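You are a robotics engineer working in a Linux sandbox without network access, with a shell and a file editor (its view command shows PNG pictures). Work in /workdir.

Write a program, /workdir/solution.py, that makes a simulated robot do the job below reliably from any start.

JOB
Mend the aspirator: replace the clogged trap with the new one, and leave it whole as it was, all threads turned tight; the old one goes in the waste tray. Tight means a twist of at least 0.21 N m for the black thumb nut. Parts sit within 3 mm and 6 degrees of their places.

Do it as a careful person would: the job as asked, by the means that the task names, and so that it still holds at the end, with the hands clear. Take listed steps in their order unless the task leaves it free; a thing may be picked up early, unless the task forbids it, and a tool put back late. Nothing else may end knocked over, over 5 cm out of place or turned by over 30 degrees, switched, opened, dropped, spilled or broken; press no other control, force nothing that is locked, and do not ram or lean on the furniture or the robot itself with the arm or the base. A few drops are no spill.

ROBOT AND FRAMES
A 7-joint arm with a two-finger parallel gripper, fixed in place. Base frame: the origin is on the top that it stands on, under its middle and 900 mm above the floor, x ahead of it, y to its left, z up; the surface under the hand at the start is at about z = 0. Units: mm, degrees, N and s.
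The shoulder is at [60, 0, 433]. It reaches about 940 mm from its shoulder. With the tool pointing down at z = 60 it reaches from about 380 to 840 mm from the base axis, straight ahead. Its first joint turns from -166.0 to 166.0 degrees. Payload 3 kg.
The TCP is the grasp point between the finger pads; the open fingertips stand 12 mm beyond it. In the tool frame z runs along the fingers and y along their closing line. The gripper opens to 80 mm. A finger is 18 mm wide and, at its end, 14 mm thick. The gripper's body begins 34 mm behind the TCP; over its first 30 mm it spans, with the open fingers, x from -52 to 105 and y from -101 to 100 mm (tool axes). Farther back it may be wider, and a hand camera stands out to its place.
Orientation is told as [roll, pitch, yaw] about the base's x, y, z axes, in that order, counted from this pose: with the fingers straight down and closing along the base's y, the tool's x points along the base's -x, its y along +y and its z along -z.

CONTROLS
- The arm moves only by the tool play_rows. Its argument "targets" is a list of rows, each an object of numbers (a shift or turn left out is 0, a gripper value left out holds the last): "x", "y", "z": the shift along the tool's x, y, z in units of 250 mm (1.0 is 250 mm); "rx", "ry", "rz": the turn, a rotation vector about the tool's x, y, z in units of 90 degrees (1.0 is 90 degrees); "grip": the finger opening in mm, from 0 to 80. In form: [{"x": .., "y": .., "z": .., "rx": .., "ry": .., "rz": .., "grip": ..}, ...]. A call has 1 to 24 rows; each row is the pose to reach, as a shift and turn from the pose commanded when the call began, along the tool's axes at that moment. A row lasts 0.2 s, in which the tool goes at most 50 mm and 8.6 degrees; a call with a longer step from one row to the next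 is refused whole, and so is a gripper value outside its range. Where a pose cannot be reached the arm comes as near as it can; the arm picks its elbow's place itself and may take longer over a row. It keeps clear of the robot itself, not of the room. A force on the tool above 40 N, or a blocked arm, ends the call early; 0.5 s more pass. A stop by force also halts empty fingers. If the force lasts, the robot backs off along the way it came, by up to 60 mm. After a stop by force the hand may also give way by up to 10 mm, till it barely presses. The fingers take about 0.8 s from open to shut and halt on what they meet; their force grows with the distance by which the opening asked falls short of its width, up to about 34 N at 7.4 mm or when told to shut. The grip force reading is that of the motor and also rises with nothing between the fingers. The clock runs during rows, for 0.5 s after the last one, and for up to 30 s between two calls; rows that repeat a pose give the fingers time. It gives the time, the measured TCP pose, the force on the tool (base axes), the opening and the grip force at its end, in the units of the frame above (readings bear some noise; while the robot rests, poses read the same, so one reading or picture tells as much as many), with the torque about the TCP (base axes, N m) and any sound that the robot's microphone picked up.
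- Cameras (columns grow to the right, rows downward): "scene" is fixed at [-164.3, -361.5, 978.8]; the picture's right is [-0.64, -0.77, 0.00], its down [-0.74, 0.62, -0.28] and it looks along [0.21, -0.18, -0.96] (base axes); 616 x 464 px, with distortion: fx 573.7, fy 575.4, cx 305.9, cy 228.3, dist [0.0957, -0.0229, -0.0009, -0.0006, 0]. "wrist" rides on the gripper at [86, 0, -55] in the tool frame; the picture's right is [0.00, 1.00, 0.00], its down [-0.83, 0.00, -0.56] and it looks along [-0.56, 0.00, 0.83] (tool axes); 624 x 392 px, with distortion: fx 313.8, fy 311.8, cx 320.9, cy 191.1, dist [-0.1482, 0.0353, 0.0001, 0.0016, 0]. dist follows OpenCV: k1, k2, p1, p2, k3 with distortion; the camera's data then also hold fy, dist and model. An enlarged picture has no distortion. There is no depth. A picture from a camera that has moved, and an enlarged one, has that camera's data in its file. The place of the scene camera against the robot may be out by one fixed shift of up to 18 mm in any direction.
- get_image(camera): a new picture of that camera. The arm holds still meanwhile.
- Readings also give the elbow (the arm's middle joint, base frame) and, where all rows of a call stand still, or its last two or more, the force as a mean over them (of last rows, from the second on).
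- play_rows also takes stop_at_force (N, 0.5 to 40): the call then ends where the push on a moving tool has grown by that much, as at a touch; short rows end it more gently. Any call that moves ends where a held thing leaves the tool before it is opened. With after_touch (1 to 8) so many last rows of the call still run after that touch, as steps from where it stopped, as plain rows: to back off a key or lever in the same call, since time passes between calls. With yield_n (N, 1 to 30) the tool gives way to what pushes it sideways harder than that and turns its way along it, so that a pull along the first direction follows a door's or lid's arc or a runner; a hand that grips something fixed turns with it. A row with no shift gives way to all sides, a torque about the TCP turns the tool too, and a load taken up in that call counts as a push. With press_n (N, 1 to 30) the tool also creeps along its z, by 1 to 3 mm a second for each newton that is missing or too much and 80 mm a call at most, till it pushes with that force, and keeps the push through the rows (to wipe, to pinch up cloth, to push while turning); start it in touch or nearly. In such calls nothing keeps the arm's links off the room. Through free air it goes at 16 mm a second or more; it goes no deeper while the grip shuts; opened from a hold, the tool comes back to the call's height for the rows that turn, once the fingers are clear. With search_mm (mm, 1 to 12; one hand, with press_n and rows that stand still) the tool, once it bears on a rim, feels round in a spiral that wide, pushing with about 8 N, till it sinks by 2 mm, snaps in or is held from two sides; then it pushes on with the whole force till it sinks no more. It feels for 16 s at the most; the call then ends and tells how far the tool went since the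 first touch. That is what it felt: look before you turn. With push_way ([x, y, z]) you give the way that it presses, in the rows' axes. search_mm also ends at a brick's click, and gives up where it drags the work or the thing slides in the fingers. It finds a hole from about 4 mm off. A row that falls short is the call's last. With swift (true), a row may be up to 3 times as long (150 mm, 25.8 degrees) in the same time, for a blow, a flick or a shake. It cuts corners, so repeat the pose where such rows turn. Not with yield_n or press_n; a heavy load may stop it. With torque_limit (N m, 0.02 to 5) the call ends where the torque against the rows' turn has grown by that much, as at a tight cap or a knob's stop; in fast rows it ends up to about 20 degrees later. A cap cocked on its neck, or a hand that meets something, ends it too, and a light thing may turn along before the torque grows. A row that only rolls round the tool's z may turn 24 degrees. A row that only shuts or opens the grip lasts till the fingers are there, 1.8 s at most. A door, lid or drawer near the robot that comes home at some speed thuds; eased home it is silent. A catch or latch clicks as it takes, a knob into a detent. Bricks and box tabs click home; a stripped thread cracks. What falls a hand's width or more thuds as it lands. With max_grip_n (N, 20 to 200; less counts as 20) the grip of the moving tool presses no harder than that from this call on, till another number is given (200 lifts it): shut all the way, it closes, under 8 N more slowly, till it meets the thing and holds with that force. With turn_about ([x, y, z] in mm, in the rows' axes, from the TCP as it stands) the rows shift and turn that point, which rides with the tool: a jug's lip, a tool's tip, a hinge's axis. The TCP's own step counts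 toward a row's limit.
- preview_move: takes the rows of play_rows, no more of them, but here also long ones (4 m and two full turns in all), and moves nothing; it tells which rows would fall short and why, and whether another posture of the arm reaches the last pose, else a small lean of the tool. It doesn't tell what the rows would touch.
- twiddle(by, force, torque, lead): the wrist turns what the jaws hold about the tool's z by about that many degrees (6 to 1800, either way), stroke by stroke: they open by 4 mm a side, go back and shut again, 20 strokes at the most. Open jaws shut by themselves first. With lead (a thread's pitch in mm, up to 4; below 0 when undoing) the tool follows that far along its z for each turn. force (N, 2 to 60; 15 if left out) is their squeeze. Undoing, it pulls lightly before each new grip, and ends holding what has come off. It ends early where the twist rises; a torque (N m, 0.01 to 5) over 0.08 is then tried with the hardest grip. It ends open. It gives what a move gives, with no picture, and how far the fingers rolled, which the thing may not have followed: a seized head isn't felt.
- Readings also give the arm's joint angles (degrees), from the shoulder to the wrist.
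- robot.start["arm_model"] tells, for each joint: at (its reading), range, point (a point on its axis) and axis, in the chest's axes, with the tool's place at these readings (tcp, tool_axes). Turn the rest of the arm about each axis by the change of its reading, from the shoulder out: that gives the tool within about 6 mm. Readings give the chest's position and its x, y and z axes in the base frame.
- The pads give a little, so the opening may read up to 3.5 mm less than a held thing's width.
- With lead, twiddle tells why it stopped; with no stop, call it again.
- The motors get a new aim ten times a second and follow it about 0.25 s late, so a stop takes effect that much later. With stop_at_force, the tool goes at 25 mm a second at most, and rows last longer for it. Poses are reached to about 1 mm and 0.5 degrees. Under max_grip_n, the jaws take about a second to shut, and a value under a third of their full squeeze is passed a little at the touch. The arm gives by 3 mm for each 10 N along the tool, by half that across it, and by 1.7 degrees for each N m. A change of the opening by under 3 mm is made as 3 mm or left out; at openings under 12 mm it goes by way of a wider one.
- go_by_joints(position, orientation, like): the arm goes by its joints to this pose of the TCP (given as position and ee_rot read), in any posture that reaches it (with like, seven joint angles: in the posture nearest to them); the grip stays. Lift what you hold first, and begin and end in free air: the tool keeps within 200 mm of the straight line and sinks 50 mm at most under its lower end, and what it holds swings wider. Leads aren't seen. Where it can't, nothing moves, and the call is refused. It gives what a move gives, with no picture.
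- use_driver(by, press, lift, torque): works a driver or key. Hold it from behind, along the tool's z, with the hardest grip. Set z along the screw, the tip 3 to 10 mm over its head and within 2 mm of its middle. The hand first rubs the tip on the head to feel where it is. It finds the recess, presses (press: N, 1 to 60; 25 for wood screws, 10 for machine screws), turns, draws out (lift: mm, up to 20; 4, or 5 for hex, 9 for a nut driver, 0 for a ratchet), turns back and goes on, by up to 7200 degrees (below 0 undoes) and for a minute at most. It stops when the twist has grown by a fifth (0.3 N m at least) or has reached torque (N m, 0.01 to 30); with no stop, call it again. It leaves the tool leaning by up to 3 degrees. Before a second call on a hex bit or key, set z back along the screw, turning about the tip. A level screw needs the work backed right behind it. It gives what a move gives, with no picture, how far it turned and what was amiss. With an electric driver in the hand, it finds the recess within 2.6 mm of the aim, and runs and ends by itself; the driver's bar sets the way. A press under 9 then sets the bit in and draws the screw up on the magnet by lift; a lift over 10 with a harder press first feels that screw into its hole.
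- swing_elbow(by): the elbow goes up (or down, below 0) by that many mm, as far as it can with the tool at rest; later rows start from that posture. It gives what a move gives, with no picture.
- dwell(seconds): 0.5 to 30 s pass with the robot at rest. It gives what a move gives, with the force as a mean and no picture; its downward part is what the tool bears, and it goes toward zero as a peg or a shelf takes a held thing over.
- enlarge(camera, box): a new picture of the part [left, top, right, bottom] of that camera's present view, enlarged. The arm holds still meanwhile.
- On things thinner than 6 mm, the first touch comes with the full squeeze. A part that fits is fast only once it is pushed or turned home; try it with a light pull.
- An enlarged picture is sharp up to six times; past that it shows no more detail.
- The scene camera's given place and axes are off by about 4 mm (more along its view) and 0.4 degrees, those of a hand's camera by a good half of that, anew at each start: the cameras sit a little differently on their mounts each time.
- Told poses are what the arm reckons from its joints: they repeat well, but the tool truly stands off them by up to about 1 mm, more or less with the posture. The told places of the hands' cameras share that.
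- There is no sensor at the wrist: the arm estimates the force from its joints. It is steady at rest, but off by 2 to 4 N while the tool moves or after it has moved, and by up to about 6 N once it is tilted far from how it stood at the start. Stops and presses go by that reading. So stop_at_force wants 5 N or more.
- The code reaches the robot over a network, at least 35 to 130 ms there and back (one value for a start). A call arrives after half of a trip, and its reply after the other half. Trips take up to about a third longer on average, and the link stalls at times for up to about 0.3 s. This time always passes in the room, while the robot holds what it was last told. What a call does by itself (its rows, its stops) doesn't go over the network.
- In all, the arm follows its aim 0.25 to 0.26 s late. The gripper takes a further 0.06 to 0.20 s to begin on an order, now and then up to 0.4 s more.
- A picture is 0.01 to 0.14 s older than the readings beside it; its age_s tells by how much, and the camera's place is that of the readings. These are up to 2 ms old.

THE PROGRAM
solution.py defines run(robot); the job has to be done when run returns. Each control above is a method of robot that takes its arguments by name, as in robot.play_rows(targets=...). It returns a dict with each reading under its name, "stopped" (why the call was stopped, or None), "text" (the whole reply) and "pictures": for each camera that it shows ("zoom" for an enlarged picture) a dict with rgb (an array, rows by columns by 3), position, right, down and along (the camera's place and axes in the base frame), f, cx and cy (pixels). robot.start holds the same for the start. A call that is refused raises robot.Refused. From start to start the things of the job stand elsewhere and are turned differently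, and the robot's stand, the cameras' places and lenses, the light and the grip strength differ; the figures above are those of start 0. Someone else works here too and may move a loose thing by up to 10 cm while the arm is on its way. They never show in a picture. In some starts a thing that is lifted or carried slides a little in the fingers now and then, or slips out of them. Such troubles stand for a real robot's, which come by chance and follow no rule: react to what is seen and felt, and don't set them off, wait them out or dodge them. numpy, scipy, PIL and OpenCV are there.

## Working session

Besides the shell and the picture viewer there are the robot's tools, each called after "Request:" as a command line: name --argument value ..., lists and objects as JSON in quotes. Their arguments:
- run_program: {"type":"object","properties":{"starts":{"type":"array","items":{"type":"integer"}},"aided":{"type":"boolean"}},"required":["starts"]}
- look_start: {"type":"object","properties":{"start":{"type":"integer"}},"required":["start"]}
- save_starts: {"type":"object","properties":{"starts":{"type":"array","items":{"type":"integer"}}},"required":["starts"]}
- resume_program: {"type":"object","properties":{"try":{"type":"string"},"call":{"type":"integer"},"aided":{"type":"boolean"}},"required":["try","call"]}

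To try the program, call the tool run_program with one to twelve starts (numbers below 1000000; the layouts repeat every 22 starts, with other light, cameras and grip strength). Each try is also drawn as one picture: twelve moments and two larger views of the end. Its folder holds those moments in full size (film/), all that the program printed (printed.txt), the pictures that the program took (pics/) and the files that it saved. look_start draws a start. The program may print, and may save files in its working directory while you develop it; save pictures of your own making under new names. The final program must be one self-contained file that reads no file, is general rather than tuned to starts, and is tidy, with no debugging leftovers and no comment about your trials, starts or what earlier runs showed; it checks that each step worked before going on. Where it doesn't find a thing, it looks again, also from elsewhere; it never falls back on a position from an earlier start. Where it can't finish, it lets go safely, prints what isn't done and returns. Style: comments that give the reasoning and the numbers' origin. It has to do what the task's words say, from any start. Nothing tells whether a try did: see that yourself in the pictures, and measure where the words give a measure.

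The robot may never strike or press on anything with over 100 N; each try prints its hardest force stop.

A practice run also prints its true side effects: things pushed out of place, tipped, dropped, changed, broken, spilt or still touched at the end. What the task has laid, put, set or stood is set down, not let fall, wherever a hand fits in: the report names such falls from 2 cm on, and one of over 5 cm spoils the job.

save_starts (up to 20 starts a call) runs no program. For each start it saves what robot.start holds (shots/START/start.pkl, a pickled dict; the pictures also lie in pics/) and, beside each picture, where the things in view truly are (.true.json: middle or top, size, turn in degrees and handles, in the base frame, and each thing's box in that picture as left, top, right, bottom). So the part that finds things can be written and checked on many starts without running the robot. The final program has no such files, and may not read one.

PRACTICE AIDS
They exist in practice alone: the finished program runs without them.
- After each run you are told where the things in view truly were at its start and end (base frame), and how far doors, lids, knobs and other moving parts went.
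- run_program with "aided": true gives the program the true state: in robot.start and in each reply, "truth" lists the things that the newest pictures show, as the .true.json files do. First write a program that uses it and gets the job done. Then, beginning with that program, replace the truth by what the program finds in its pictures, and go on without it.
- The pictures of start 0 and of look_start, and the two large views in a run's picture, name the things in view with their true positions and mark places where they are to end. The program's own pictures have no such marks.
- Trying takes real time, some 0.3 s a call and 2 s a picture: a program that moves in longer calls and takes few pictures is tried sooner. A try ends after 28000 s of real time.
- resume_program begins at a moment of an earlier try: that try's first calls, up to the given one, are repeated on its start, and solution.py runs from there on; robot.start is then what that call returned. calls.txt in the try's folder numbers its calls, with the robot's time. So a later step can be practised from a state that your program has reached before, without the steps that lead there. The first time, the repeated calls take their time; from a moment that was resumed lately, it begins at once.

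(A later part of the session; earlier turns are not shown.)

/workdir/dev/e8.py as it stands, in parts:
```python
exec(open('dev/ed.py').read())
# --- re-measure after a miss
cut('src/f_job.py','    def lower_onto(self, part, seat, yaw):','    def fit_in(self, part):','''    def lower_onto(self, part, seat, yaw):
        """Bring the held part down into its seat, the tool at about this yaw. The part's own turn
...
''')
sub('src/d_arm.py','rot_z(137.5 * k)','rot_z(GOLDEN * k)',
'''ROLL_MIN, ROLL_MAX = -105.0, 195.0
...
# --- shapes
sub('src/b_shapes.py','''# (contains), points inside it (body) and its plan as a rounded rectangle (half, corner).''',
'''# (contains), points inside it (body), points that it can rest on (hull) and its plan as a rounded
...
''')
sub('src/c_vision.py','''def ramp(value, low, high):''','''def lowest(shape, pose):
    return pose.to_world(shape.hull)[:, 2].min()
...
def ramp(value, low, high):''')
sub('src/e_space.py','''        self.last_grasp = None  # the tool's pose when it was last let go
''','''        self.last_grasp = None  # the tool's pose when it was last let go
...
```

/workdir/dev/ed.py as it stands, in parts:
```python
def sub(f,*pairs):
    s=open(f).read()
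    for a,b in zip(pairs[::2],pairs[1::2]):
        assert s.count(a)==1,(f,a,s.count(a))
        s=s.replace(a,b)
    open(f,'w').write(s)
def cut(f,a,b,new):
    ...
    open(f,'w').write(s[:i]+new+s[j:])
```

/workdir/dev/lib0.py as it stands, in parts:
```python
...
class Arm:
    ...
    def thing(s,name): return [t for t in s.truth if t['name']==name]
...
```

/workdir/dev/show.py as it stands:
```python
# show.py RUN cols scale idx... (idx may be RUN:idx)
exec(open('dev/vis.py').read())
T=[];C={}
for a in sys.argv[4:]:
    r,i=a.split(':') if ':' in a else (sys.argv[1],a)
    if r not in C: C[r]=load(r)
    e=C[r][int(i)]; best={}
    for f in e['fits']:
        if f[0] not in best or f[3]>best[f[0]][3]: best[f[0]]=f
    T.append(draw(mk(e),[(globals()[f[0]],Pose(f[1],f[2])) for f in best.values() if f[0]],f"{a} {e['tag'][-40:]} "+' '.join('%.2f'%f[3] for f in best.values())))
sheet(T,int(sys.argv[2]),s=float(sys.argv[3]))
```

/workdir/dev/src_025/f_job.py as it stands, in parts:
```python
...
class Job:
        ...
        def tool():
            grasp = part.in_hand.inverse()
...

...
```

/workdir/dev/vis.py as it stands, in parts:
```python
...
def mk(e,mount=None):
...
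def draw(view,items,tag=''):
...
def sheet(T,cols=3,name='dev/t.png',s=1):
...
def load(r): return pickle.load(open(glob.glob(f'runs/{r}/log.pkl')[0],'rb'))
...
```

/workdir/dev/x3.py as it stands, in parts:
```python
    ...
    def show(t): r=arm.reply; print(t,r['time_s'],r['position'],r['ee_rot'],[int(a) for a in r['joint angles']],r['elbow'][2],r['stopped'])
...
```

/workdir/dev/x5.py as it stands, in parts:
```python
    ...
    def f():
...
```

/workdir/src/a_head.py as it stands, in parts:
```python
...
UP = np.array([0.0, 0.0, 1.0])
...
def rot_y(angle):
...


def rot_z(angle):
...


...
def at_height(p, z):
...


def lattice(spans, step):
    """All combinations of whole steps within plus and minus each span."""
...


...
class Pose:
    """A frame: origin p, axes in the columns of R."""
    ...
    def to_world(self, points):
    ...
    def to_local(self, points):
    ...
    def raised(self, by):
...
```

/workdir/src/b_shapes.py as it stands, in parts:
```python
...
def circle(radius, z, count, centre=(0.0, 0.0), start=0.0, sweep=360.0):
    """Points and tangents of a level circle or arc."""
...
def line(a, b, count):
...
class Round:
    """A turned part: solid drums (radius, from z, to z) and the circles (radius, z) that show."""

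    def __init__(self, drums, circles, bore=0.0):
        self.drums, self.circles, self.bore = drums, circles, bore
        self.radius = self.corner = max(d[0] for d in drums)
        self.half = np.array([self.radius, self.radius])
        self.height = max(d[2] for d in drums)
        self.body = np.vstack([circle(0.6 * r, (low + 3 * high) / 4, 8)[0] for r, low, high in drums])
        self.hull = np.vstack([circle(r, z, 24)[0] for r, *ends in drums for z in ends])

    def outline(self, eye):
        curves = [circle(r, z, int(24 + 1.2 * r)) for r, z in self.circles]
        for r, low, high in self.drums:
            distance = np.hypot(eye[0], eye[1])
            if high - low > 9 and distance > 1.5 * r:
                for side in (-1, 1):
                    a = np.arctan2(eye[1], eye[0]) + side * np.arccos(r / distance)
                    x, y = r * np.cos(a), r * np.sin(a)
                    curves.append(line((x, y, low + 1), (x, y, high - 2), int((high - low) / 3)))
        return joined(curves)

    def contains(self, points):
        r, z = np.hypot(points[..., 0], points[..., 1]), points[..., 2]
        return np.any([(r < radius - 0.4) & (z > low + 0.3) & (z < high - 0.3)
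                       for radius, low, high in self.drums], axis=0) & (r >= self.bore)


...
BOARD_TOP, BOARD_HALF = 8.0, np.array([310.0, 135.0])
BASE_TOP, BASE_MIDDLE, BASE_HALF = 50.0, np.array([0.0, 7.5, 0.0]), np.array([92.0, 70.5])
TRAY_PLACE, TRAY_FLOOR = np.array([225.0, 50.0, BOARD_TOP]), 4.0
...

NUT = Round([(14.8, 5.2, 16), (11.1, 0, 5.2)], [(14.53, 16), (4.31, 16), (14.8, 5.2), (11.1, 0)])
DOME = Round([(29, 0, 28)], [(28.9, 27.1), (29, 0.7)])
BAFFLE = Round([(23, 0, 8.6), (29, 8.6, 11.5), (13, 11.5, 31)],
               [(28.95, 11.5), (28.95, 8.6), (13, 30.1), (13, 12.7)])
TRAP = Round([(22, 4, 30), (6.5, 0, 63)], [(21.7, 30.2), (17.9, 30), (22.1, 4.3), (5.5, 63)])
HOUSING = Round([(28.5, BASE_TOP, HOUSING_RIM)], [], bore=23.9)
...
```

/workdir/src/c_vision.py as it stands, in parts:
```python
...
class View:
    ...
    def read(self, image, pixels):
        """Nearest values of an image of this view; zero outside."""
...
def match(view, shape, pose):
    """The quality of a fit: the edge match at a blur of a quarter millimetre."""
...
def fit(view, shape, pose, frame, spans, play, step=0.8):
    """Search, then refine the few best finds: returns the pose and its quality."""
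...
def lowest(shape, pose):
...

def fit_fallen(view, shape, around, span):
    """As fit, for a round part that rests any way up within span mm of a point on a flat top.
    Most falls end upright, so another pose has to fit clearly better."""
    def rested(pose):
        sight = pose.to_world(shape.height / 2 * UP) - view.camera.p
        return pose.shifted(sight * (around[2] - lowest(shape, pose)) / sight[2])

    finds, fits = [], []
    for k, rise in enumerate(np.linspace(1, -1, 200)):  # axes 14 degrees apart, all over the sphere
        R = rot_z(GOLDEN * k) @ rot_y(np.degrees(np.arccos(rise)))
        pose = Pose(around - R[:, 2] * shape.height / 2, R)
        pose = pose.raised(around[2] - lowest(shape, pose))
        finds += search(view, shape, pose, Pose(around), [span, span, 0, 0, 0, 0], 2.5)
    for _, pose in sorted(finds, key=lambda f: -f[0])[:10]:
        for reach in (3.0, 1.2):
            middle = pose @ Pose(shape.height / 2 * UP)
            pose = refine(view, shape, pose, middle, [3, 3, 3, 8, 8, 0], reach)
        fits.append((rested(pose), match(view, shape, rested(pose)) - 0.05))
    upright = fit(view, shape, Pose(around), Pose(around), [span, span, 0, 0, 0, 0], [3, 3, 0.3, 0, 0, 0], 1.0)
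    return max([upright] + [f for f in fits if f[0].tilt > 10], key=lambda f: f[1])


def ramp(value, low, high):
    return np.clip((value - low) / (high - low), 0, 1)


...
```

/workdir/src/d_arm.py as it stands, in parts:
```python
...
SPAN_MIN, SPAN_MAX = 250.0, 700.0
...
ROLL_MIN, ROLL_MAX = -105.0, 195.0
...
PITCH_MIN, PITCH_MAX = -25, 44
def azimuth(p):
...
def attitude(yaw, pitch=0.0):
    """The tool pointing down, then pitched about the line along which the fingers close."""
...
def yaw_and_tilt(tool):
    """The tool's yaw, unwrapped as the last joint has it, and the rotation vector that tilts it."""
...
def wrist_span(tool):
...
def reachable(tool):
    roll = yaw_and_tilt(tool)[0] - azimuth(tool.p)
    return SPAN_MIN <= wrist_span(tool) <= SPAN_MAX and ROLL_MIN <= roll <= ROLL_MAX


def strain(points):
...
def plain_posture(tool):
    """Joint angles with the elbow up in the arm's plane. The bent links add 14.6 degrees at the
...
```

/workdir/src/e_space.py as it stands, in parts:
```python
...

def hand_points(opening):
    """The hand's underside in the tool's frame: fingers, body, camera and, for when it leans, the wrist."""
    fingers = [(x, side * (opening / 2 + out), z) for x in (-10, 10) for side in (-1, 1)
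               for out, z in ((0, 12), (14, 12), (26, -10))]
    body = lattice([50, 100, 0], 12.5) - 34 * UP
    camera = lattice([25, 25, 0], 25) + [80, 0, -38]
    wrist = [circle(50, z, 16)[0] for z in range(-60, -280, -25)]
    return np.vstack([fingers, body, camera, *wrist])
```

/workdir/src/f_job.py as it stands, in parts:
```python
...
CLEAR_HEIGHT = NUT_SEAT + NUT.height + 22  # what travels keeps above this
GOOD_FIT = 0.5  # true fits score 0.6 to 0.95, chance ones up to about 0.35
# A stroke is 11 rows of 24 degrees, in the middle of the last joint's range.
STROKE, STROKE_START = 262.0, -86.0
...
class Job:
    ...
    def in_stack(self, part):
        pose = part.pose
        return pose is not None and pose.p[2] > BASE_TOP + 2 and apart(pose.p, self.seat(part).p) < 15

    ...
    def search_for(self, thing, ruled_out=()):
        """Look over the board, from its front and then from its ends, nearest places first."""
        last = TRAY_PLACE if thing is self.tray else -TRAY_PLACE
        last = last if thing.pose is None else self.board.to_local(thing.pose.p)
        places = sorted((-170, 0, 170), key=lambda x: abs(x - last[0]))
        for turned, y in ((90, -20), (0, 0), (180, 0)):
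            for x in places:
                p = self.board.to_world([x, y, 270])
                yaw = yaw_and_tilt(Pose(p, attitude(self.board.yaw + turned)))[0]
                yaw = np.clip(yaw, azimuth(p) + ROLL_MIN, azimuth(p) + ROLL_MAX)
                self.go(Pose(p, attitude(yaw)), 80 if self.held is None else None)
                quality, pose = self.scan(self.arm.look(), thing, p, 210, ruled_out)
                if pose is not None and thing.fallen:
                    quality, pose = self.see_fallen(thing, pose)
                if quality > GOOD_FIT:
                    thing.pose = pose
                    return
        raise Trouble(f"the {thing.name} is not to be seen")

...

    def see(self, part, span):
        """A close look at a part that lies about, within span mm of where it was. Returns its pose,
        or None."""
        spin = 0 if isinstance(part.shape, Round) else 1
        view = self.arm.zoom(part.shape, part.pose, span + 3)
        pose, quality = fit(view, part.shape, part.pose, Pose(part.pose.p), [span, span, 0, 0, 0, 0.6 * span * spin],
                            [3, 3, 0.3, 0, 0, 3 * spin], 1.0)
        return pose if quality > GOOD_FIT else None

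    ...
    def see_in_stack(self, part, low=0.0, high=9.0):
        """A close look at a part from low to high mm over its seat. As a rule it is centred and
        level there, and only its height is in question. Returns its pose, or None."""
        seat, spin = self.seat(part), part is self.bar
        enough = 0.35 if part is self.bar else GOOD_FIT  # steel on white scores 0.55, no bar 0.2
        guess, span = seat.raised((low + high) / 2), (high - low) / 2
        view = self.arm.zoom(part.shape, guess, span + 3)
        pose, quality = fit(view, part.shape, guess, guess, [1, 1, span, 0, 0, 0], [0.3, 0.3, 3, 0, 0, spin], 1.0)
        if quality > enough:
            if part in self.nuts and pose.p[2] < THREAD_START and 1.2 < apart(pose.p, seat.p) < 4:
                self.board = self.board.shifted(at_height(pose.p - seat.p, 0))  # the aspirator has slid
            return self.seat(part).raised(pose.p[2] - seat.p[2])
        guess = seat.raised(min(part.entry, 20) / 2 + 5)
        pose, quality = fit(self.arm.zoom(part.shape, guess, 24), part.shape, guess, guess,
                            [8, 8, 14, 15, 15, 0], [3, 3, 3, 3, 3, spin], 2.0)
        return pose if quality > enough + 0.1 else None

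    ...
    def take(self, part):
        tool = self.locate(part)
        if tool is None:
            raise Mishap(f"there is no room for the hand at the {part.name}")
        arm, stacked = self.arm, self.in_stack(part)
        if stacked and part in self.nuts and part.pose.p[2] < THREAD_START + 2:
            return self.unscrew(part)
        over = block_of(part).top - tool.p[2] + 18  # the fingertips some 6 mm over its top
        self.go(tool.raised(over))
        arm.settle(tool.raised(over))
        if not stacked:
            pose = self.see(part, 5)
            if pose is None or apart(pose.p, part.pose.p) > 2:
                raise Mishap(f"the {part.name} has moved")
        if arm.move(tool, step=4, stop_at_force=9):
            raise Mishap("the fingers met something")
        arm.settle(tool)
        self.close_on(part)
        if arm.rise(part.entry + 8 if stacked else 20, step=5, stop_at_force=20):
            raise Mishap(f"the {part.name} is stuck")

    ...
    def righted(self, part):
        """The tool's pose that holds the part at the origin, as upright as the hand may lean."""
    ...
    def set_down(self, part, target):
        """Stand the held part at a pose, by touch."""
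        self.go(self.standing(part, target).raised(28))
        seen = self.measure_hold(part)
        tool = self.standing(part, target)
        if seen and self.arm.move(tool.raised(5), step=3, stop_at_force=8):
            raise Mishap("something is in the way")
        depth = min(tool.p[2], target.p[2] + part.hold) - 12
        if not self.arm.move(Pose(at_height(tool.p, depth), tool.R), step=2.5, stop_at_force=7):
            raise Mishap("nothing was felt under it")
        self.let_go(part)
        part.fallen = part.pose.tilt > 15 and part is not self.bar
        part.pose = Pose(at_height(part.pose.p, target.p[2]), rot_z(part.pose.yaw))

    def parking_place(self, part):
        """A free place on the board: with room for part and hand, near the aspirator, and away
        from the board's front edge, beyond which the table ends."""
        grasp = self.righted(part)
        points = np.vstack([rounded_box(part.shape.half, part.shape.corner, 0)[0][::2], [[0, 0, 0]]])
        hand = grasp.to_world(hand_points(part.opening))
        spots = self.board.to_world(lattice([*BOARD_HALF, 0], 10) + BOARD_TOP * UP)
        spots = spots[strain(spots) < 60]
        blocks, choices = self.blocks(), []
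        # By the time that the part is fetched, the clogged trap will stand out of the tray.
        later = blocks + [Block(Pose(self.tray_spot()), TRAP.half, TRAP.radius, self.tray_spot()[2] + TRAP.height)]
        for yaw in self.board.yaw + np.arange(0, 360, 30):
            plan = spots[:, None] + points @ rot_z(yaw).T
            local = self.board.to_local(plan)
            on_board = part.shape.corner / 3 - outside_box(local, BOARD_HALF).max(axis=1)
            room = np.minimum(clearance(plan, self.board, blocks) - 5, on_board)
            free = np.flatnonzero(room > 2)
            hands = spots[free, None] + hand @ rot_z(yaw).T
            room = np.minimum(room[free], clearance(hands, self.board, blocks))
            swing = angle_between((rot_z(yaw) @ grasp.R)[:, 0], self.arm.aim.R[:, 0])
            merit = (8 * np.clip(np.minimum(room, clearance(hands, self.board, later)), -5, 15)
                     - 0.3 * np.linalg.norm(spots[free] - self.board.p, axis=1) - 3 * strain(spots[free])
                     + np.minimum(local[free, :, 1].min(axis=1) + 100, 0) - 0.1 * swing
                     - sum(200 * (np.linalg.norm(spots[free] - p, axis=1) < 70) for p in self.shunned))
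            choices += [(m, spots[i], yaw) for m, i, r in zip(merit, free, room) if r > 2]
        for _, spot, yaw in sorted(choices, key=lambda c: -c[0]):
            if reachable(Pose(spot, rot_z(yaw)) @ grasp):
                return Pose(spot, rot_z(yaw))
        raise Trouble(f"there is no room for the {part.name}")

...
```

```bash
cd /workdir && for s in 1 3 11; do echo "== $s"; grep -E "fallen [0-9]|DROP|take/see " runs/026_start$s/trace.txt | cut -c1-130 | awk '/DROP/{n=0} n++<9'; done; for s in 6 10; do grep -m3 -B2 "row" runs/026_start$s/trace.txt | cut -c1-260; done
```

```text
== 1
  fit 16 _get/_try/f/take/see TRAP q 0.91 board [-163.91, 120.04, 8.04] d [0.1, -0.21, -0.15] tilt 0.0 hand [-0.93, 0.08, 80.95]
DROP new trap ['([-163.0, -31.0, 30.0], 90)']
  fallen 19 new trap q 0.69 [-163.2, -33.4, 30.0] tilt 90 truth ['([-163.0, -31.0, 30.0], 90)']
  fallen 20 new trap q 0.59 [-162.6, -32.6, 29.8] tilt 90 truth ['([-163.0, -31.0, 30.0], 90)']
  fit 21 _get/_try/f/take/see TRAP q 0.75 board [-131.04, -33.04, 30.71] d [-0.23, 0.22, 0.81] tilt 90.2 hand [48.71, 0.23, 54.12]
  fallen 25 new trap q 0.53 [-144.5, 77.5, 34.9] tilt 135 truth ['([-140.0, 94.0, 30.0], 90)']
  fallen 27 new trap q 0.64 [-141.0, 89.4, 29.3] tilt 99 truth ['([-140.0, 94.0, 30.0], 90)']
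  fallen 28 new trap q 0.63 [-140.8, 90.3, 29.2] tilt 100 truth ['([-140.0, 94.0, 30.0], 90)']
  fit 29 _get/_try/f/take/see TRAP q 0.62 board [-143.53, 59.59, 34.24] d [-0.16, -0.31, -0.51] tilt 100.1 hand [62.73, -0.46, 35.
  fallen 36 new trap q 0.55 [-196.2, -71.6, 33.5] tilt 131 truth ['([-208.0, -69.0, 30.0], 90)']
DROP thumb nut ['([87.0, 8.0, 62.0], 0)']
  fallen 110 thumb nut q 0.55 [161.6, 8.8, 24.7] tilt 114 truth ['([87.0, 8.0, 62.0], 0)']
  fit 111 _get/_try/f/take/see NUT q 0.16 board [153.22, 15.88, 28.0] d [4.99, -5.1, 0.04] tilt 113.9 hand [-14.45, -7.2, 29.1]
  fallen 112 thumb nut q 0.00 [175.2, 25.2, 21.7] tilt 55 truth ['([87.0, 8.0, 62.0], 0)']
  fallen 114 thumb nut q 0.80 [85.1, 8.5, 58.6] tilt 0 truth ['([87.0, 8.0, 62.0], 0)']
  fallen 115 thumb nut q 0.59 [88.0, 7.2, 59.9] tilt 11 truth ['([87.0, 8.0, 62.0], 0)']
  fit 116 _get/_try/f/take/see NUT q 0.47 board [89.74, 7.83, 52.1] d [-0.06, -0.4, 0.0] tilt 10.9 hand [-25.57, 1.74, 26.06]
  fallen 117 thumb nut q 0.59 [87.0, 6.9, 58.4] tilt 0 truth ['([87.0, 8.0, 62.0], 0)']
  fit 118 _get/_try/f/take/see NUT q 0.02 board [90.21, 11.22, 50.44] d [-0.04, -5.36, 0.0] tilt 0.0 hand [-22.0, 4.51, 25.76]
== 3
  fit 16 _get/_try/f/take/see TRAP q 0.90 board [-251.57, 73.08, 7.78] d [-0.17, -0.47, -0.3] tilt 0.0 hand [-0.21, -0.36, 81.22]
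DROP new trap ['([-126.0, -13.0, 40.0], 0)']
  fallen 18 new trap q 0.00 [-62.9, -4.9, 81.8] tilt 160 truth ['([-126.0, -13.0, 40.0], 0)']
  fallen 20 new trap q 0.88 [-126.4, -14.4, 39.8] tilt 0 truth ['([-126.0, -13.0, 40.0], 0)']
  fallen 21 new trap q 0.90 [-126.3, -14.3, 40.2] tilt 0 truth ['([-126.0, -13.0, 40.0], 0)']
  fit 22 _get/_try/f/take/see TRAP q 0.86 board [-126.2, -14.28, 8.08] d [-0.03, -0.06, -0.66] tilt 0.0 hand [0.0, 0.43, 81.82]
DROP new trap ['([-293.0, -962.0, -868.0], 0)']
  fallen 24 new trap q 0.00 [-94.9, -10.4, 32.5] tilt 84 truth ['([-293.0, -962.0, -868.0], 0)']
DROP thumb nut ['([156.0, 6.0, 16.0], 0)']
  fallen 45 thumb nut q 0.72 [155.9, 4.9, 16.1] tilt 0 truth ['([156.0, 6.0, 16.0], 0)']
  fit 46 _get/_try/f/take/see NUT q 0.44 board [155.82, 5.05, 8.3] d [0.2, -0.04, 0.17] tilt 0.0 hand [-0.7, -0.19, 34.49]
  fallen 47 thumb nut q 0.60 [155.9, 4.9, 15.8] tilt 0 truth ['([156.0, 6.0, 16.0], 0)']
  fit 48 _get/_try/f/take/see NUT q 0.43 board [155.6, 4.88, 8.33] d [0.16, 0.3, 0.5] tilt 0.0 hand [-0.12, -0.18, 33.87]
  fallen 49 thumb nut q 0.60 [155.7, 4.8, 15.8] tilt 0 truth ['([156.0, 6.0, 16.0], 0)']
  fit 50 _get/_try/f/take/see NUT q 0.41 board [155.76, 4.78, 8.19] d [-0.02, -0.01, 0.38] tilt 0.0 hand [-0.27, 0.4, 33.52]
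  fallen 51 thumb nut q 0.63 [155.8, 4.9, 15.9] tilt 0 truth ['([156.0, 6.0, 16.0], 0)']
  fit 52 _get/_try/f/take/see NUT q 0.43 board [156.22, 5.15, 8.09] d [-0.04, -0.46, 0.23] tilt 0.0 hand [0.23, 0.05, 33.71]
== 11
  fit 16 _get/_try/f/take/see TRAP q 0.90 board [-243.93, 79.94, 8.11] d [-0.17, -0.05, -0.1] tilt 0.0 hand [0.36, -0.04, 80.89]
DROP new trap ['([-397.0, -850.0, -868.0], 0)']
  fallen 18 new trap q 0.00 [-79.8, -32.4, 42.9] tilt 44 truth ['([-397.0, -850.0, -868.0], 0)']
DROP thumb nut ['([-80.0, -28.0, 62.0], 0)']
  fallen 39 thumb nut q 0.30 [-100.1, -42.3, 22.8] tilt 88 truth ['([-80.0, -28.0, 62.0], 0)']
  fallen 41 thumb nut q 0.53 [-392.0, 173.9, 13.5] tilt 45 truth ['([-80.0, -28.0, 62.0], 0)']
  fallen 43 thumb nut q 0.34 [-412.9, 248.2, 15.2] tilt 143 truth ['([-80.0, -28.0, 62.0], 0)']
  fallen 45 thumb nut q 0.47 [82.3, 55.2, 24.7] tilt 117 truth ['([-80.0, -28.0, 62.0], 0)']
  fallen 47 thumb nut q 0.31 [342.9, 104.6, 13.9] tilt 57 truth ['([-80.0, -28.0, 62.0], 0)']
  fallen 49 thumb nut q 0.84 [-78.8, -27.8, 58.8] tilt 0 truth ['([-80.0, -28.0, 62.0], 0)']
  fallen 50 thumb nut q 0.72 [-81.1, -28.2, 58.7] tilt 0 truth ['([-80.0, -28.0, 62.0], 0)']
  fit 51 _get/_try/f/take/see NUT q 0.51 board [-81.18, -27.96, 51.39] d [-0.11, -0.18, 0.65] tilt 0.0 hand [-19.57, -0.05, 26.95]
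DROP thumb nut ['([109.0, -19.0, 16.0], 180)']
  fallen 68 thumb nut q 0.42 [111.9, -18.5, 15.6] tilt 0 truth ['([109.0, -19.0, 16.0], 180)']
  fallen 70 thumb nut q 0.00 [84.1, -31.2, 22.9] tilt 76 truth ['([109.0, -19.0, 16.0], 180)']
  fallen 72 thumb nut q 0.55 [107.7, -26.9, 24.5] tilt 109 truth ['([109.0, -19.0, 16.0], 180)']
  fallen 74 thumb nut q 0.00 [137.7, 237.8, 15.3] tilt 95 truth ['([109.0, -19.0, 16.0], 180)']
  fallen 76 thumb nut q 0.44 [82.6, 55.9, 24.7] tilt 117 truth ['([109.0, -19.0, 16.0], 180)']
  fallen 78 thumb nut q 0.38 [-415.2, 244.2, 13.0] tilt 37 truth ['([109.0, -19.0, 16.0], 180)']
  fallen 80 thumb nut q 0.00 [376.0, -190.2, 14.7] tilt 90 truth ['([109.0, -19.0, 16.0], 180)']
  fallen 82 thumb nut q 0.43 [179.0, 7.3, 21.6] tilt 48 truth ['([109.0, -19.0, 16.0], 180)']
103.7 _get/_try/f/take/locate/go/travel/raise_elbow [-91.2, -6.3, 240.5] [0.1, -0.1, -80.2] F [-1.2, 3.0, 2.2] T -0.01 w 9.9 q [40, 154] -118   
107.9 _get/_try/f/take/locate/go/travel/move [-91.5, -6.2, 203.4] [-18.3, 16.0, 60.1] F [-1.9, 2.4, 3.2] T 0.16 w 30.0 q [21, 165] -105   
109.9 _get/_try/f/take/locate/go/travel/move [-90.7, -6.2, 192.4] [-1.8, 30.6, 106.2] F [-1.6, 3.3, 2.2] T 0.06 w 30.0 q [28, 166] -110 ['row 6 (row 6: joint 6 at its end (1 is at the shoulder); short by 2.0 mm and 3.0 degrees)']  
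--
111.6 _get/_try/f/take/locate/go/travel/raise_elbow [-90.8, -6.1, 192.4] [-1.9, 30.5, 106.2] F [-1.6, 3.2, 2.3] T 0.07 w 30.0 q [28, 166] -110   
112.5 _get/_try/f/take/locate/go/travel/raise_elbow [-90.7, -6.1, 192.5] [-1.8, 30.6, 106.2] F [-1.5, 3.2, 2.3] T 0.08 w 30.0 q [28, 166] -110   
113.3 _get/_try/f/take/locate/go/travel/move [-90.0, -6.7, 192.3] [-1.6, 31.0, 107.3] F [-0.7, 3.9, 2.9] T 0.03 w 30.0 q [27, 166] -110 ['row 1 (row 1: joint 6 at its end (1 is at the shoulder); short by 6.0 mm and 3.0 degrees)']  
--
115.0 _get/_try/back_off/rise/move [-90.0, -6.7, 192.3] [-1.6, 31.0, 107.3] F [-0.7, 4.0, 2.9] T 0.0 w 39.9 q [27, 166] -110   
116.3 _get/_try/f/take/locate/go/travel/grip [-90.0, -6.7, 192.2] [-1.6, 31.0, 107.3] F [-0.8, 3.9, 2.8] T 0.01 w 30.0 q [27, 166] -110   
117.1 _get/_try/f/take/locate/go/travel/move [-90.0, -6.7, 192.2] [-1.1, 30.8, 108.1] F [-0.7, 4.2, 2.4] T 0.01 w 30.0 q [27, 166] -110 ['row 1 (row 1: joint 6 at its end (1 is at the shoulder); short by 5.0 mm and 2.0 degrees)']  
  fit 26 _get/_try/f/hold_straight/park/set_down/measure_hold TRAP q 0.86 board [140.55, -30.08, 36.55] d [-0.11, 0.08, -0.26] tilt 0.4 hand [24.84, -0.06, 54.46]
133.3 _get/_try/f/hold_straight/park/set_down/move [140.0, -28.5, 73.0] [-0.1, -23.5, 33.8] F [0.6, -3.1, -0.1] T 0.28 w 12.0 q [17, 88] -106   
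134.7 _get/_try/f/hold_straight/park/set_down/move [139.9, -29.5, 67.9] [0.0, -23.5, 33.7] F [0.2, -2.3, 0.7] T 0.24 w 12.0 q [17, 87] -106  stopped in row 4: the force on the tool changed by as much as was asked; the commanded pose now lies on the ro 
--
  fit 33 _get/_try/f/take/locate/_see_fallen/see_fallen/fit_fallen TRAP q 0.61 board [-88.42, -4.48, 51.16] d [-1.04, -0.04, 1.16] tilt 0.0 hand [-64.74, 1.14, 120.1]
  fallen 33 new trap q 0.61 [-88.4, -4.5, 82.7] tilt 0 truth ['([-87.0, -4.0, 86.0], 0)']
194.4 _get/_try/f/take/go/travel/move [-88.2, -3.7, 165.9] [-0.1, 27.8, 99.8] F [0.8, -1.7, -0.8] T 0.15 w 30.3 q [8, 163] -93 ['row 2 (row 2: joint 6 at its end (1 is at the shoulder); short by 15.0 mm and 0.0 degrees)']  
--
  fit 34 _get/_try/f/take/locate/_see_fallen/see_fallen/fit_fallen TRAP q 0.58 board [-88.81, -4.69, 51.02] d [-0.24, 0.38, 1.02] tilt 0.0 hand [-64.71, 0.42, 120.17]
  fallen 34 new trap q 0.58 [-88.8, -4.7, 82.5] tilt 0 truth ['([-87.0, -4.0, 86.0], 0)']
201.9 _get/_try/f/take/go/travel/move [-87.7, -5.2, 163.9] [-0.1, 27.8, 99.8] F [0.2, -1.1, -1.0] T 0.12 w 30.3 q [7, 163] -92 ['row 2 (row 2: joint 6 at its end (1 is at the shoulder); short by 14.0 mm and 0.0 degrees)']  
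```

```bash
cd /workdir && python3 dev/show.py 026_start1 3 0.62 21 25 29 116 118 026_start3:46 026_start3:47 026_start11:68 026_start11:72 && python3 -c "
import pickle,glob
s=pickle.load(open(glob.glob('shots/*/start.pkl')[0],'rb'))
print([j['range'] for j in s['arm_model']['joints']] if 'joints' in s['arm_model'] else s['arm_model'])" | cut -c1-600; awk '/DROP new/{n=1} n&&n++<48' runs/026_start1/trace.txt | grep -v "settle\|fit_fallen" | cut -c1-165 | sed 's/_get\/_try\/f\///'
```

```text
{'at': [37.07, 0.14, 0.65, 131.99, 0.01, 47.88, 37.66], 'range': [[-164.0, 164.0], [-99.0, 99.0], [-164.0, 164.0], [6.0, 174.0], [-164.0, 164.0], [-33.0, 179.0], [-209.0, 119.0]], 'point': [[60.0, 0.0, 0.0], [60.0, 0.0, 0.0], [60.6, 0.5, 316.0], [125.9, 50.9, 315.8], [394.9, 259.0, 119.4], [394.9, 259.0, 119.4], [464.5, 312.8, 12.4]], 'axis': [[0.0, 0.0, 1.0], [-0.6027, 0.7979, 0.0], [0.002, 0.0015, 1.0], [-0.6117, 0.7911, 0.0], [0.5866, 0.4537, -0.6708], [-0.6116, 0.7911, 0.0002], [-0.0002, 0.0001, -1.0]], 'slides': [False, False, False, False, False, False, False], 'tcp': [464.5, 312.9, -87.
DROP new trap ['([-163.0, -31.0, 30.0], 90)']
98.0 _drop/back_off/grip [-48.2, -16.2, 241.3] [0.0, 0.1, 35.6] F [-1.9, -0.9, -0.9] T -0.08 w 10.1 q [0, 128] 32   
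98.8 _drop/back_off/rise/move [-48.2, -16.1, 241.3] [0.0, 0.1, 35.6] F [-1.8, -0.8, -1.0] T -0.07 w 10.1 q [0, 128] 32   
102.1 take/locate/search_for/go/travel/move [0.2, -19.5, 269.8] [-0.1, 0.0, -54.2] F [-0.7, 0.4, 0.0] T -0.2 w 80.0 q [-8, 137] 42   
  fit 18 take/locate/search_for/scan TRAP q 0.30 board [-144.03, -31.85, 8.0] d [-4.03, 0.15, 0.0] tilt 0.0 hand [12.6, 144.69, 261.55]
  fit 18 take/locate/search_for/scan TRAP q 0.06 board [-186.08, -19.11, 8.0] d [-3.08, 3.89, 0.0] tilt 0.0 hand [-0.06, 186.76, 261.47]
  fit 18 take/locate/search_for/scan TRAP q 0.07 board [-195.15, -60.32, 8.0] d [-0.15, -0.32, 0.0] tilt 0.0 hand [41.17, 195.76, 261.46]
  fallen 19 new trap q 0.69 [-163.2, -33.4, 30.0] tilt 90 truth ['([-163.0, -31.0, 30.0], 90)']
107.9 take/locate/go/travel/move [-193.6, -33.5, 190.3] [0.3, 16.3, 36.2] F [-1.5, -1.4, 1.0] T -0.07 w 30.4 q [4, 72] 31   
111.9 take/locate/go/travel/move [-193.1, -33.3, 104.6] [0.2, 16.2, 36.0] F [-0.6, -0.4, 1.0] T 0.02 w 30.4 q [4, 69] 32   
  fallen 20 new trap q 0.59 [-162.6, -32.6, 29.8] tilt 90 truth ['([-163.0, -31.0, 30.0], 90)']
115.8 take/go/travel/move [-192.3, -33.4, 69.1] [0.2, 16.2, 36.0] F [-2.2, 0.1, 1.9] T -0.02 w 30.4 q [4, 66] 32   
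  fit 21 take/see TRAP q 0.75 board [-131.04, -33.04, 30.71] d [-0.23, 0.22, 0.81] tilt 90.2 hand [48.71, 0.23, 54.12]
125.1 take/move [-192.9, -32.5, 29.6] [-0.3, 16.1, 35.3] F [-2.0, -0.3, 2.0] T -0.06 w 30.4 q [3, 61] 32   
131.1 take/close_on/grip [-192.7, -32.3, 29.5] [0.1, 15.8, 35.4] F [-2.0, 1.4, 0.3] T -0.1 w 11.8 q [4, 62] 32   
132.6 take/rise/move [-192.7, -32.1, 49.7] [0.1, 15.8, 35.4] F [-1.5, -1.3, 0.6] T -0.2 w 11.8 q [4, 64] 32   
  fit 22 hold_straight/measure_hold TRAP q 0.71 board [-131.35, -32.47, 50.92] d [-0.0, -0.24, -0.86] tilt 90.2 hand [59.41, -0.24, 15.54]
  fit 22 hold_straight/measure_hold TRAP q 0.75 board [-131.59, -32.38, 50.72] d [-0.29, -0.33, -0.73] tilt 90.7 hand [59.12, -0.33, 15.67]
  fit 23 hold_straight/park/measure_hold TRAP q 0.63 board [-131.28, -32.51, 50.67] d [0.0, 0.04, 0.26] tilt 90.2 hand [59.41, -0.2, 15.8]
  fit 23 hold_straight/park/measure_hold TRAP q 0.71 board [-131.52, -32.44, 50.6] d [-0.26, -0.03, 0.27] tilt 90.7 hand [59.16, -0.27, 15.81]
139.0 hold_straight/park/go/travel/rise/move [-191.4, -32.7, 240.7] [0.1, 15.8, 35.5] F [-1.9, -0.1, -0.4] T -0.06 w 11.8 q [5, 73] 31   
142.1 hold_straight/park/go/travel/move [-139.5, 97.2, 240.3] [0.1, -25.1, -53.8] F [0.4, 1.5, 0.8] T -0.29 w 11.8 q [-27, 107] 52   
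143.2 hold_straight/park/go/travel/raise_elbow [-139.8, 97.3, 240.8] [0.2, -25.0, -53.7] F [1.0, 1.0, -0.1] T -0.33 w 11.8 q [-14, 106] 41   
144.0 hold_straight/park/go/travel/move [-139.9, 97.1, 240.7] [0.2, -25.0, -54.2] F [0.6, 0.8, -0.4] T -0.39 w 11.8 q [-14, 106] 41   
150.7 hold_straight/park/set_down/go/travel/move [-140.5, 97.5, 88.9] [0.2, -25.0, -54.2] F [-1.2, -0.5, 1.3] T 0.05 w 11.8 q [-15, 100] 41   
  fit 24 hold_straight/park/set_down/measure_hold TRAP q 0.70 board [-140.67, 50.37, 49.31] d [0.0, 0.2, 0.18] tilt 49.4 hand [59.41, 0.0, 15.98]
  fit 24 hold_straight/park/set_down/measure_hold TRAP q 0.73 board [-140.68, 50.32, 49.44] d [-0.01, 0.21, 0.05] tilt 49.9 hand [59.4, 0.02, 15.84]
153.2 hold_straight/park/set_down/move [-140.2, 96.9, 66.0] [0.2, -25.0, -54.2] F [-2.2, 1.4, 1.7] T -0.12 w 11.8 q [-18, 99] 44   
154.7 hold_straight/park/set_down/move [-140.0, 97.1, 61.8] [0.1, -25.0, -54.2] F [-1.4, 1.5, 0.5] T -0.15 w 11.8 q [-18, 98] 44  stopped in row 5: the f
155.6 hold_straight/park/set_down/let_go/grip [-140.1, 97.0, 61.7] [0.1, -25.0, -54.2] F [-1.5, 1.5, 0.8] T -0.15 w 29.6 q [-18, 98] 44   
157.4 hold_straight/park/set_down/let_go/rise/move [-139.4, 96.9, 137.3] [0.1, -25.0, -54.2] F [-2.6, 0.8, -1.8] T -0.12 w 29.6 q [-19, 104] 45   
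158.7 hold_straight/take/locate/go/travel/rise/move [-139.8, 97.3, 191.3] [0.1, -25.0, -54.2] F [-0.3, 1.1, -0.2] T -0.31 w 29.6 q [-20, 106] 46   
160.0 hold_straight/take/locate/go/travel/move [-140.4, 50.2, 191.7] [0.2, -0.1, -34.5] F [-0.4, -1.0, -0.2] T -0.05 w 29.6 q [1, 105] 25   
162.4 hold_straight/take/locate/go/travel/move [-140.6, 50.3, 145.3] [0.2, -0.1, -34.7] F [0.3, -0.1, 1.8] T 0.03 w 29.6 q [1, 104] 26   
  fallen 25 new trap q 0.53 [-144.5, 77.5, 34.9] tilt 135 truth ['([-140.0, 94.0, 30.0], 90)']
165.4 _get/_try/back_off/grip [-140.5, 50.3, 145.4] [0.2, -0.1, -34.7] F [0.0, -0.1, 1.8] T 0.01 w 39.7 q [1, 104] 26   
166.6 _get/_try/back_off/rise/move [-139.8, 50.2, 191.4] [0.2, -0.1, -34.7] F [-1.6, -0.7, 0.6] T -0.21 w 39.7 q [1, 106] 26   
```

View /workdir/dev/t.png

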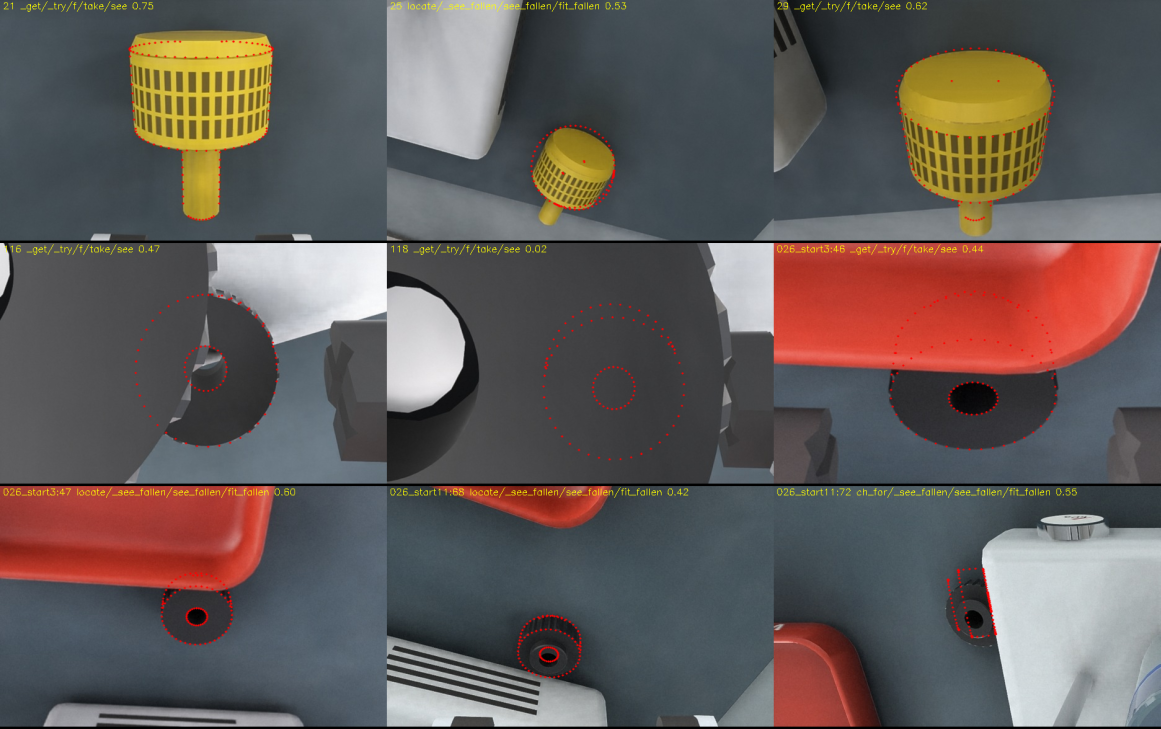

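```bash
cd /workdir && cat > dev/e9.py <<'E'
exec(open('dev/ed.py').read())
sub('src/b_shapes.py',
'''    """A turned part: solid drums (radius, from z, to z) and the circles (radius, z) that show."""

    def __init__(self, drums, circles, bore=0.0):
        self.drums, self.circles, self.bore = drums, circles, bore
''','''    """A turned part: solid drums (radius, from z, to z), the circles (radius, z) that show, and the
    tilts at which it comes to rest when it has toppled."""

    def __init__(self, drums, circles, toppled=(), bore=0.0):
        self.drums, self.circles, self.toppled, self.bore = drums, circles, toppled, bore
''','BASE_HALF = 50.0,','BASE_HALF = 54.0,',
'''NUT = Round([(14.8, 5.2, 16), (11.1, 0, 5.2)], [(14.53, 16), (4.31, 16), (14.8, 5.2), (11.1, 0)])''',
'''NUT = Round([(14.8, 5.2, 16), (11.1, 0, 5.2)],
            [(14.53, 16), (4.31, 16), (14.8, 5.2), (11.1, 0), (4.31, 0)], toppled=(90, 180))''',
'''(13, 30.1), (13, 12.7)])''','''(13, 30.1), (13, 12.7)], toppled=(129,))''',
'''TRAP = Round([(22, 4, 30), (6.5, 0, 63)], [(21.7, 30.2), (17.9, 30), (22.1, 4.3), (5.5, 63)])''',
'''TRAP = Round([(20, 0, 4), (22, 4, 30), (6.5, 0, 63)],
             [(21.7, 30.2), (17.9, 30), (22.1, 4.3), (5.5, 63)], toppled=(90,))''')
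cut('src/c_vision.py','def fit_fallen(','def ramp(','''def fit_fallen(view, shape, around, span):
    """As fit, for a round part that rests any way up within span mm of a point on a flat top."""
    fits = []
    for tilt in (0, *shape.toppled):
        pose = Pose(around - rot_y(tilt)[:, 2] * shape.height / 2, rot_y(tilt))
        pose, lying = pose.raised(around[2] - lowest(shape, pose)), tilt % 180 > 0
        pose = fit(view, shape, pose, Pose(around), [span, span, 0, 0, 0, 180 * lying],
                   [3, 3, 0, 0, 0, 5 * lying], 1.5)[0]
        fits.append(fit(view, shape, pose, Pose(pose.p), [1, 1, 0, 0, 0, 0], [3, 3, 0.3, 0, 0, 3 * lying]))
    return max(fits, key=lambda f: f[1])


''')
sub('src/d_arm.py','''    roll = yaw_and_tilt(tool)[0] - azimuth(tool.p)
    return SPAN_MIN <= wrist_span(tool) <= SPAN_MAX and ROLL_MIN <= roll <= ROLL_MAX
''','''    roll = yaw_and_tilt(tool)[0] - azimuth(tool.p)
    return (SPAN_MIN <= wrist_span(tool) <= SPAN_MAX and ROLL_MIN <= roll <= ROLL_MAX
            and plain_posture(tool)[5] > -18)  # the sixth joint's stop is at -33
''')
cut('src/e_space.py','def hand_points(',None,'''def hand_points(opening):
    """What needs room, in the tool's frame: the undersides of fingers, body and camera, the camera's
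    line of sight and, for when the hand leans, the wrist."""
    fingers = [(x, side * (opening / 2 + out), z) for x in (-10, 10) for side in (-1, 1)
               for out, z in ((0, 12), (14, 12), (26, -10))]
    body = lattice([50, 100, 0], 12.5) - 34 * UP
    camera = lattice([25, 25, 0], 12.5) + [80, 0, -38]
    sight = line([15, 0, 8], [85, 0, -60], 10)[0]
    wrist = [circle(50, z, 16)[0] for z in range(-60, -280, -25)]
    return np.vstack([fingers, body, camera, sight, *wrist])
''')
sub('src/f_job.py',
'pose.p[2] > BASE_TOP + 2 and','pose.p[2] > BASE_TOP - 10 and',
'''                if pose is not None and thing.fallen:
''','''                if 0 < quality <= GOOD_FIT and thing.fallen:
''',
'''    def see(self, part, span):''','''    def see(self, part, span, enough=GOOD_FIT):''',
'''                            [3, 3, 0.3, 0, 0, 3 * spin], 1.0)
        return pose if quality > GOOD_FIT else None''','''                            [3, 3, 0.3, 0, 0, 3 * spin], 1.0)
        return pose if quality > enough else None''',
'''            pose = self.see(part, 5)
''','''            pose = self.see(part, 5, FAIR_FIT)
''',
'''GOOD_FIT = 0.5  # true fits score 0.6 to 0.95, chance ones up to about 0.35
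''','''# The share of an outline that has to lie on edges: to find a thing, and to confirm it at a known place.
GOOD_FIT, FAIR_FIT = 0.5, 0.35
''',
'''0.35 if part is self.bar else GOOD_FIT  # steel on white scores 0.55, no bar 0.2''','''FAIR_FIT if part is self.bar else GOOD_FIT  # steel on white has faint edges''',
'''        part.pose = Pose(at_height(part.pose.p, target.p[2]), rot_z(part.pose.yaw))
''','''        middle = part.pose.to_world(part.fallen * part.shape.height / 2 * UP)
        part.pose = Pose(at_height(middle, target.p[2]), rot_z(part.pose.yaw))
''',
'''        grasp = self.righted(part)
''','''        grasp = self.righted(part)
        grasps = [grasp]
        if (grasp @ part.in_hand).tilt > 30:  # it may topple, and is then taken with the opposite lean
            grasps.append(Pose(at_height(grasp.p, 17), attitude(yaw_and_tilt(grasp)[0], PITCH_MAX)))
''',
'''        hand = grasp.to_world(hand_points(part.opening))
''','''        hand = np.vstack([g.to_world(hand_points(part.opening)) for g in grasps])
''',
'''            if reachable(Pose(spot, rot_z(yaw)) @ grasp):''','''            if all(reachable(Pose(spot, rot_z(yaw)) @ g) for g in grasps):''')
E
python3 dev/e9.py && cat > dev/q1.py <<'E'
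exec(open('dev/vis.py').read())
T=[]
for r,i,sh,xy in (('026_start11',68,NUT,(109,-19)),('026_start11',72,NUT,(109,-19)),('026_start3',47,NUT,(156,6)),('026_start1',25,TRAP,(-140,80)),('026_start1',27,TRAP,(-140,80)),('026_start1',36,TRAP,(-200,-70))):
    e=load(r)[i]; v=mk(e); b=Pose(*e['board']); t=time.time()
    out=[]
    for tp in ((),)+tuple((x,) for x in sh.toppled):
        old=sh.toppled; sh.toppled=tp; p,q=fit_fallen(v,sh,b.to_world([*xy,8]),25); sh.toppled=old; out.append((round(p.tilt),round(q,2)))
    p,q=fit_fallen(v,sh,b.to_world([*xy,8]),25)
    print(r,i,out,b.to_local(p.to_world(sh.height/2*UP)),round(time.time()-t,1)); T.append(draw(v,[(sh,p)],'%.2f'%q))
sheet(T,3,s=0.7)
E
python3 dev/q1.py
```

```text
026_start11 68 [(0, 0.39), (0, 0.39), (180, 0.47)] [108.94 -19.1   16.23] 2.0
026_start11 72 [(0, 0.37), (0, 0.37), (0, 0.37)] [108.43 -19.43  16.  ] 1.8
026_start3 47 [(0, 0.6), (0, 0.6), (0, 0.6)] [155.95   4.91  15.85] 1.9
026_start1 25 [(0, 0.34), (90, 0.76)] [-140.57   92.37   30.  ] 5.5
026_start1 27 [(0, 0.43), (90, 0.76)] [-140.87   91.61   29.96] 5.5
026_start1 36 [(0, 0.42), (90, 0.88)] [-207.67  -70.34   30.52] 5.2
```

View /workdir/dev/t.png

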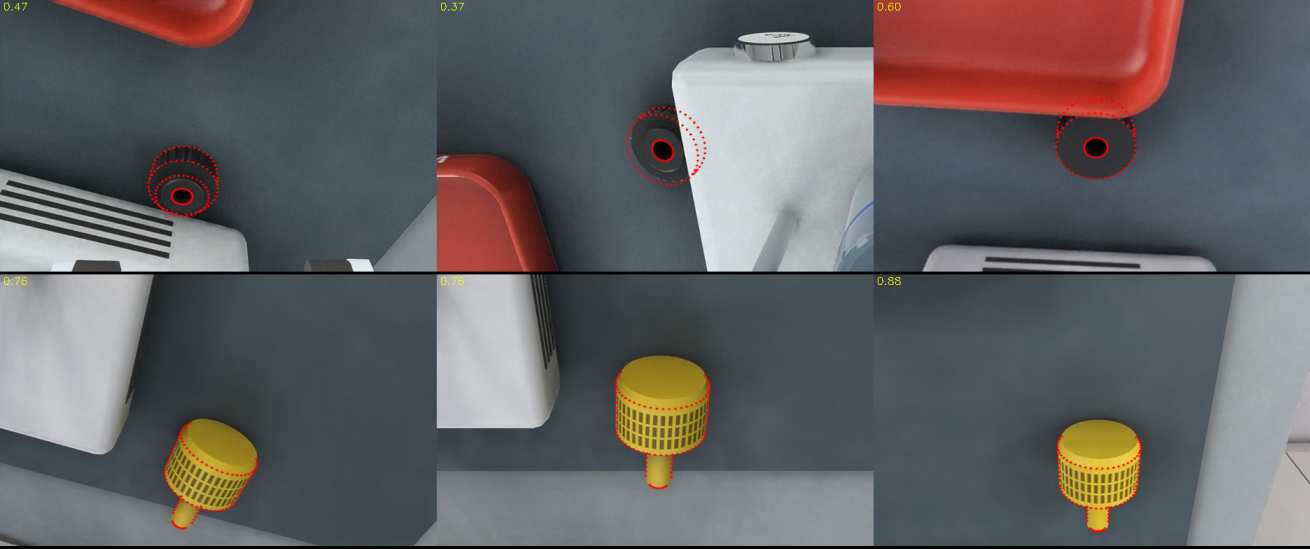

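```bash
cd /workdir && cat > dev/q2.py <<'E'
exec(open('dev/vis.py').read())
T=[]
L20=load('024_start20'); ids=[i for i,e in enumerate(L20) if e['fits'] and e['fits'][0][0]=='NUT'][-20:]
print([(i,L20[i]['tag'][-22:],round(max(f[3] for f in L20[i]['fits']),2)) for i in ids])
for e,xy in [(load('026_start11')[68],(109,-19))]+[(L20[i],(-164,-70)) for i in ids if L20[i]['tag'].endswith('see')][-3:]:
    v=mk(e); b=Pose(*e['board']); out=[]
    for t in (0,180):
        g=Pose(b.to_world([*xy,8+16*(t>0)]),rot_y(t)); p,q=fit(v,NUT,g,Pose(g.p),[5,5,0,0,0,0],[3,3,0.3,0,0,0]); out.append(round(q,2))
    per=[]
    for r,z in NUT.circles+[(11.1,5.2),(10.5,0),(10,0),(14.2,5.2),(15.2,5.2),(15.2,15.5)]:
        s=Round([(14.8,5.2,14),(14.8,14,16),(11.1,0,5.2)],[(r,z)]); per.append((r,z,round(match(v,s,p),2)))
    print(out,per)
    v.rgb=np.clip(v.rgb*2.2,0,255); T.append(draw(v,[(NUT,p)],'%.2f'%q))
sheet(T,2,s=1)
E
python3 dev/q2.py
```

```text
[(81, 'take/locate/see', 0.07), (82, 'locate/search_for/scan', 0.84), (83, 'take/locate/see', 0.57), (84, 'take/see', 0.48), (85, 'take/locate/see', 0.62), (86, 'take/see', 0.51), (87, 'ower_onto/measure_hold', 0.4), (88, 'ower_onto/measure_hold', 0.42), (89, 'ower_onto/measure_hold', 0.42), (90, 'ower_onto/measure_hold', 0.43), (91, 'ower_onto/measure_hold', 0.43), (92, 'ower_onto/measure_hold', 0.43), (93, 'ower_onto/measure_hold', 0.42), (94, 'ower_onto/measure_hold', 0.43), (95, 'ower_onto/measure_hold', 0.43), (96, 'ower_onto/measure_hold', 0.45), (97, 'ower_onto/measure_hold', 0.43), (98, 'ower_onto/measure_hold', 0.42), (99, 'draw/park/measure_hold', 0.43), (100, '/set_down/measure_hold', 0.46)]
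[0.41, 0.47] [(14.53, 16, 0.66), (4.31, 16, 0.0), (14.8, 5.2, 0.23), (11.1, 0, 0.28), (4.31, 0, 0.97), (11.1, 5.2, 0.11), (10.5, 0, 0.24), (10, 0, 0.37), (14.2, 5.2, 0.38), (15.2, 5.2, 0.31), (15.2, 15.5, 0.72)]
[0.42, 0.49] [(14.53, 16, 0.74), (4.31, 16, 0.0), (14.8, 5.2, 0.38), (11.1, 0, 0.0), (4.31, 0, 0.99), (11.1, 5.2, -0.04), (10.5, 0, 0.02), (10, 0, 0.25), (14.2, 5.2, 0.47), (15.2, 5.2, 0.46), (15.2, 15.5, 0.83)]
[0.57, 0.62] [(14.53, 16, 0.82), (4.31, 16, 0.0), (14.8, 5.2, 0.61), (11.1, 0, 0.27), (4.31, 0, 0.99), (11.1, 5.2, 0.4), (10.5, 0, 0.15), (10, 0, 0.18), (14.2, 5.2, 0.66), (15.2, 5.2, 0.6), (15.2, 15.5, 0.84)]
[0.39, 0.47] [(14.53, 16, 0.74), (4.31, 16, 0.0), (14.8, 5.2, 0.36), (11.1, 0, -0.02), (4.31, 0, 0.99), (11.1, 5.2, -0.04), (10.5, 0, 0.01), (10, 0, 0.23), (14.2, 5.2, 0.42), (15.2, 5.2, 0.51), (15.2, 15.5, 0.82)]
```

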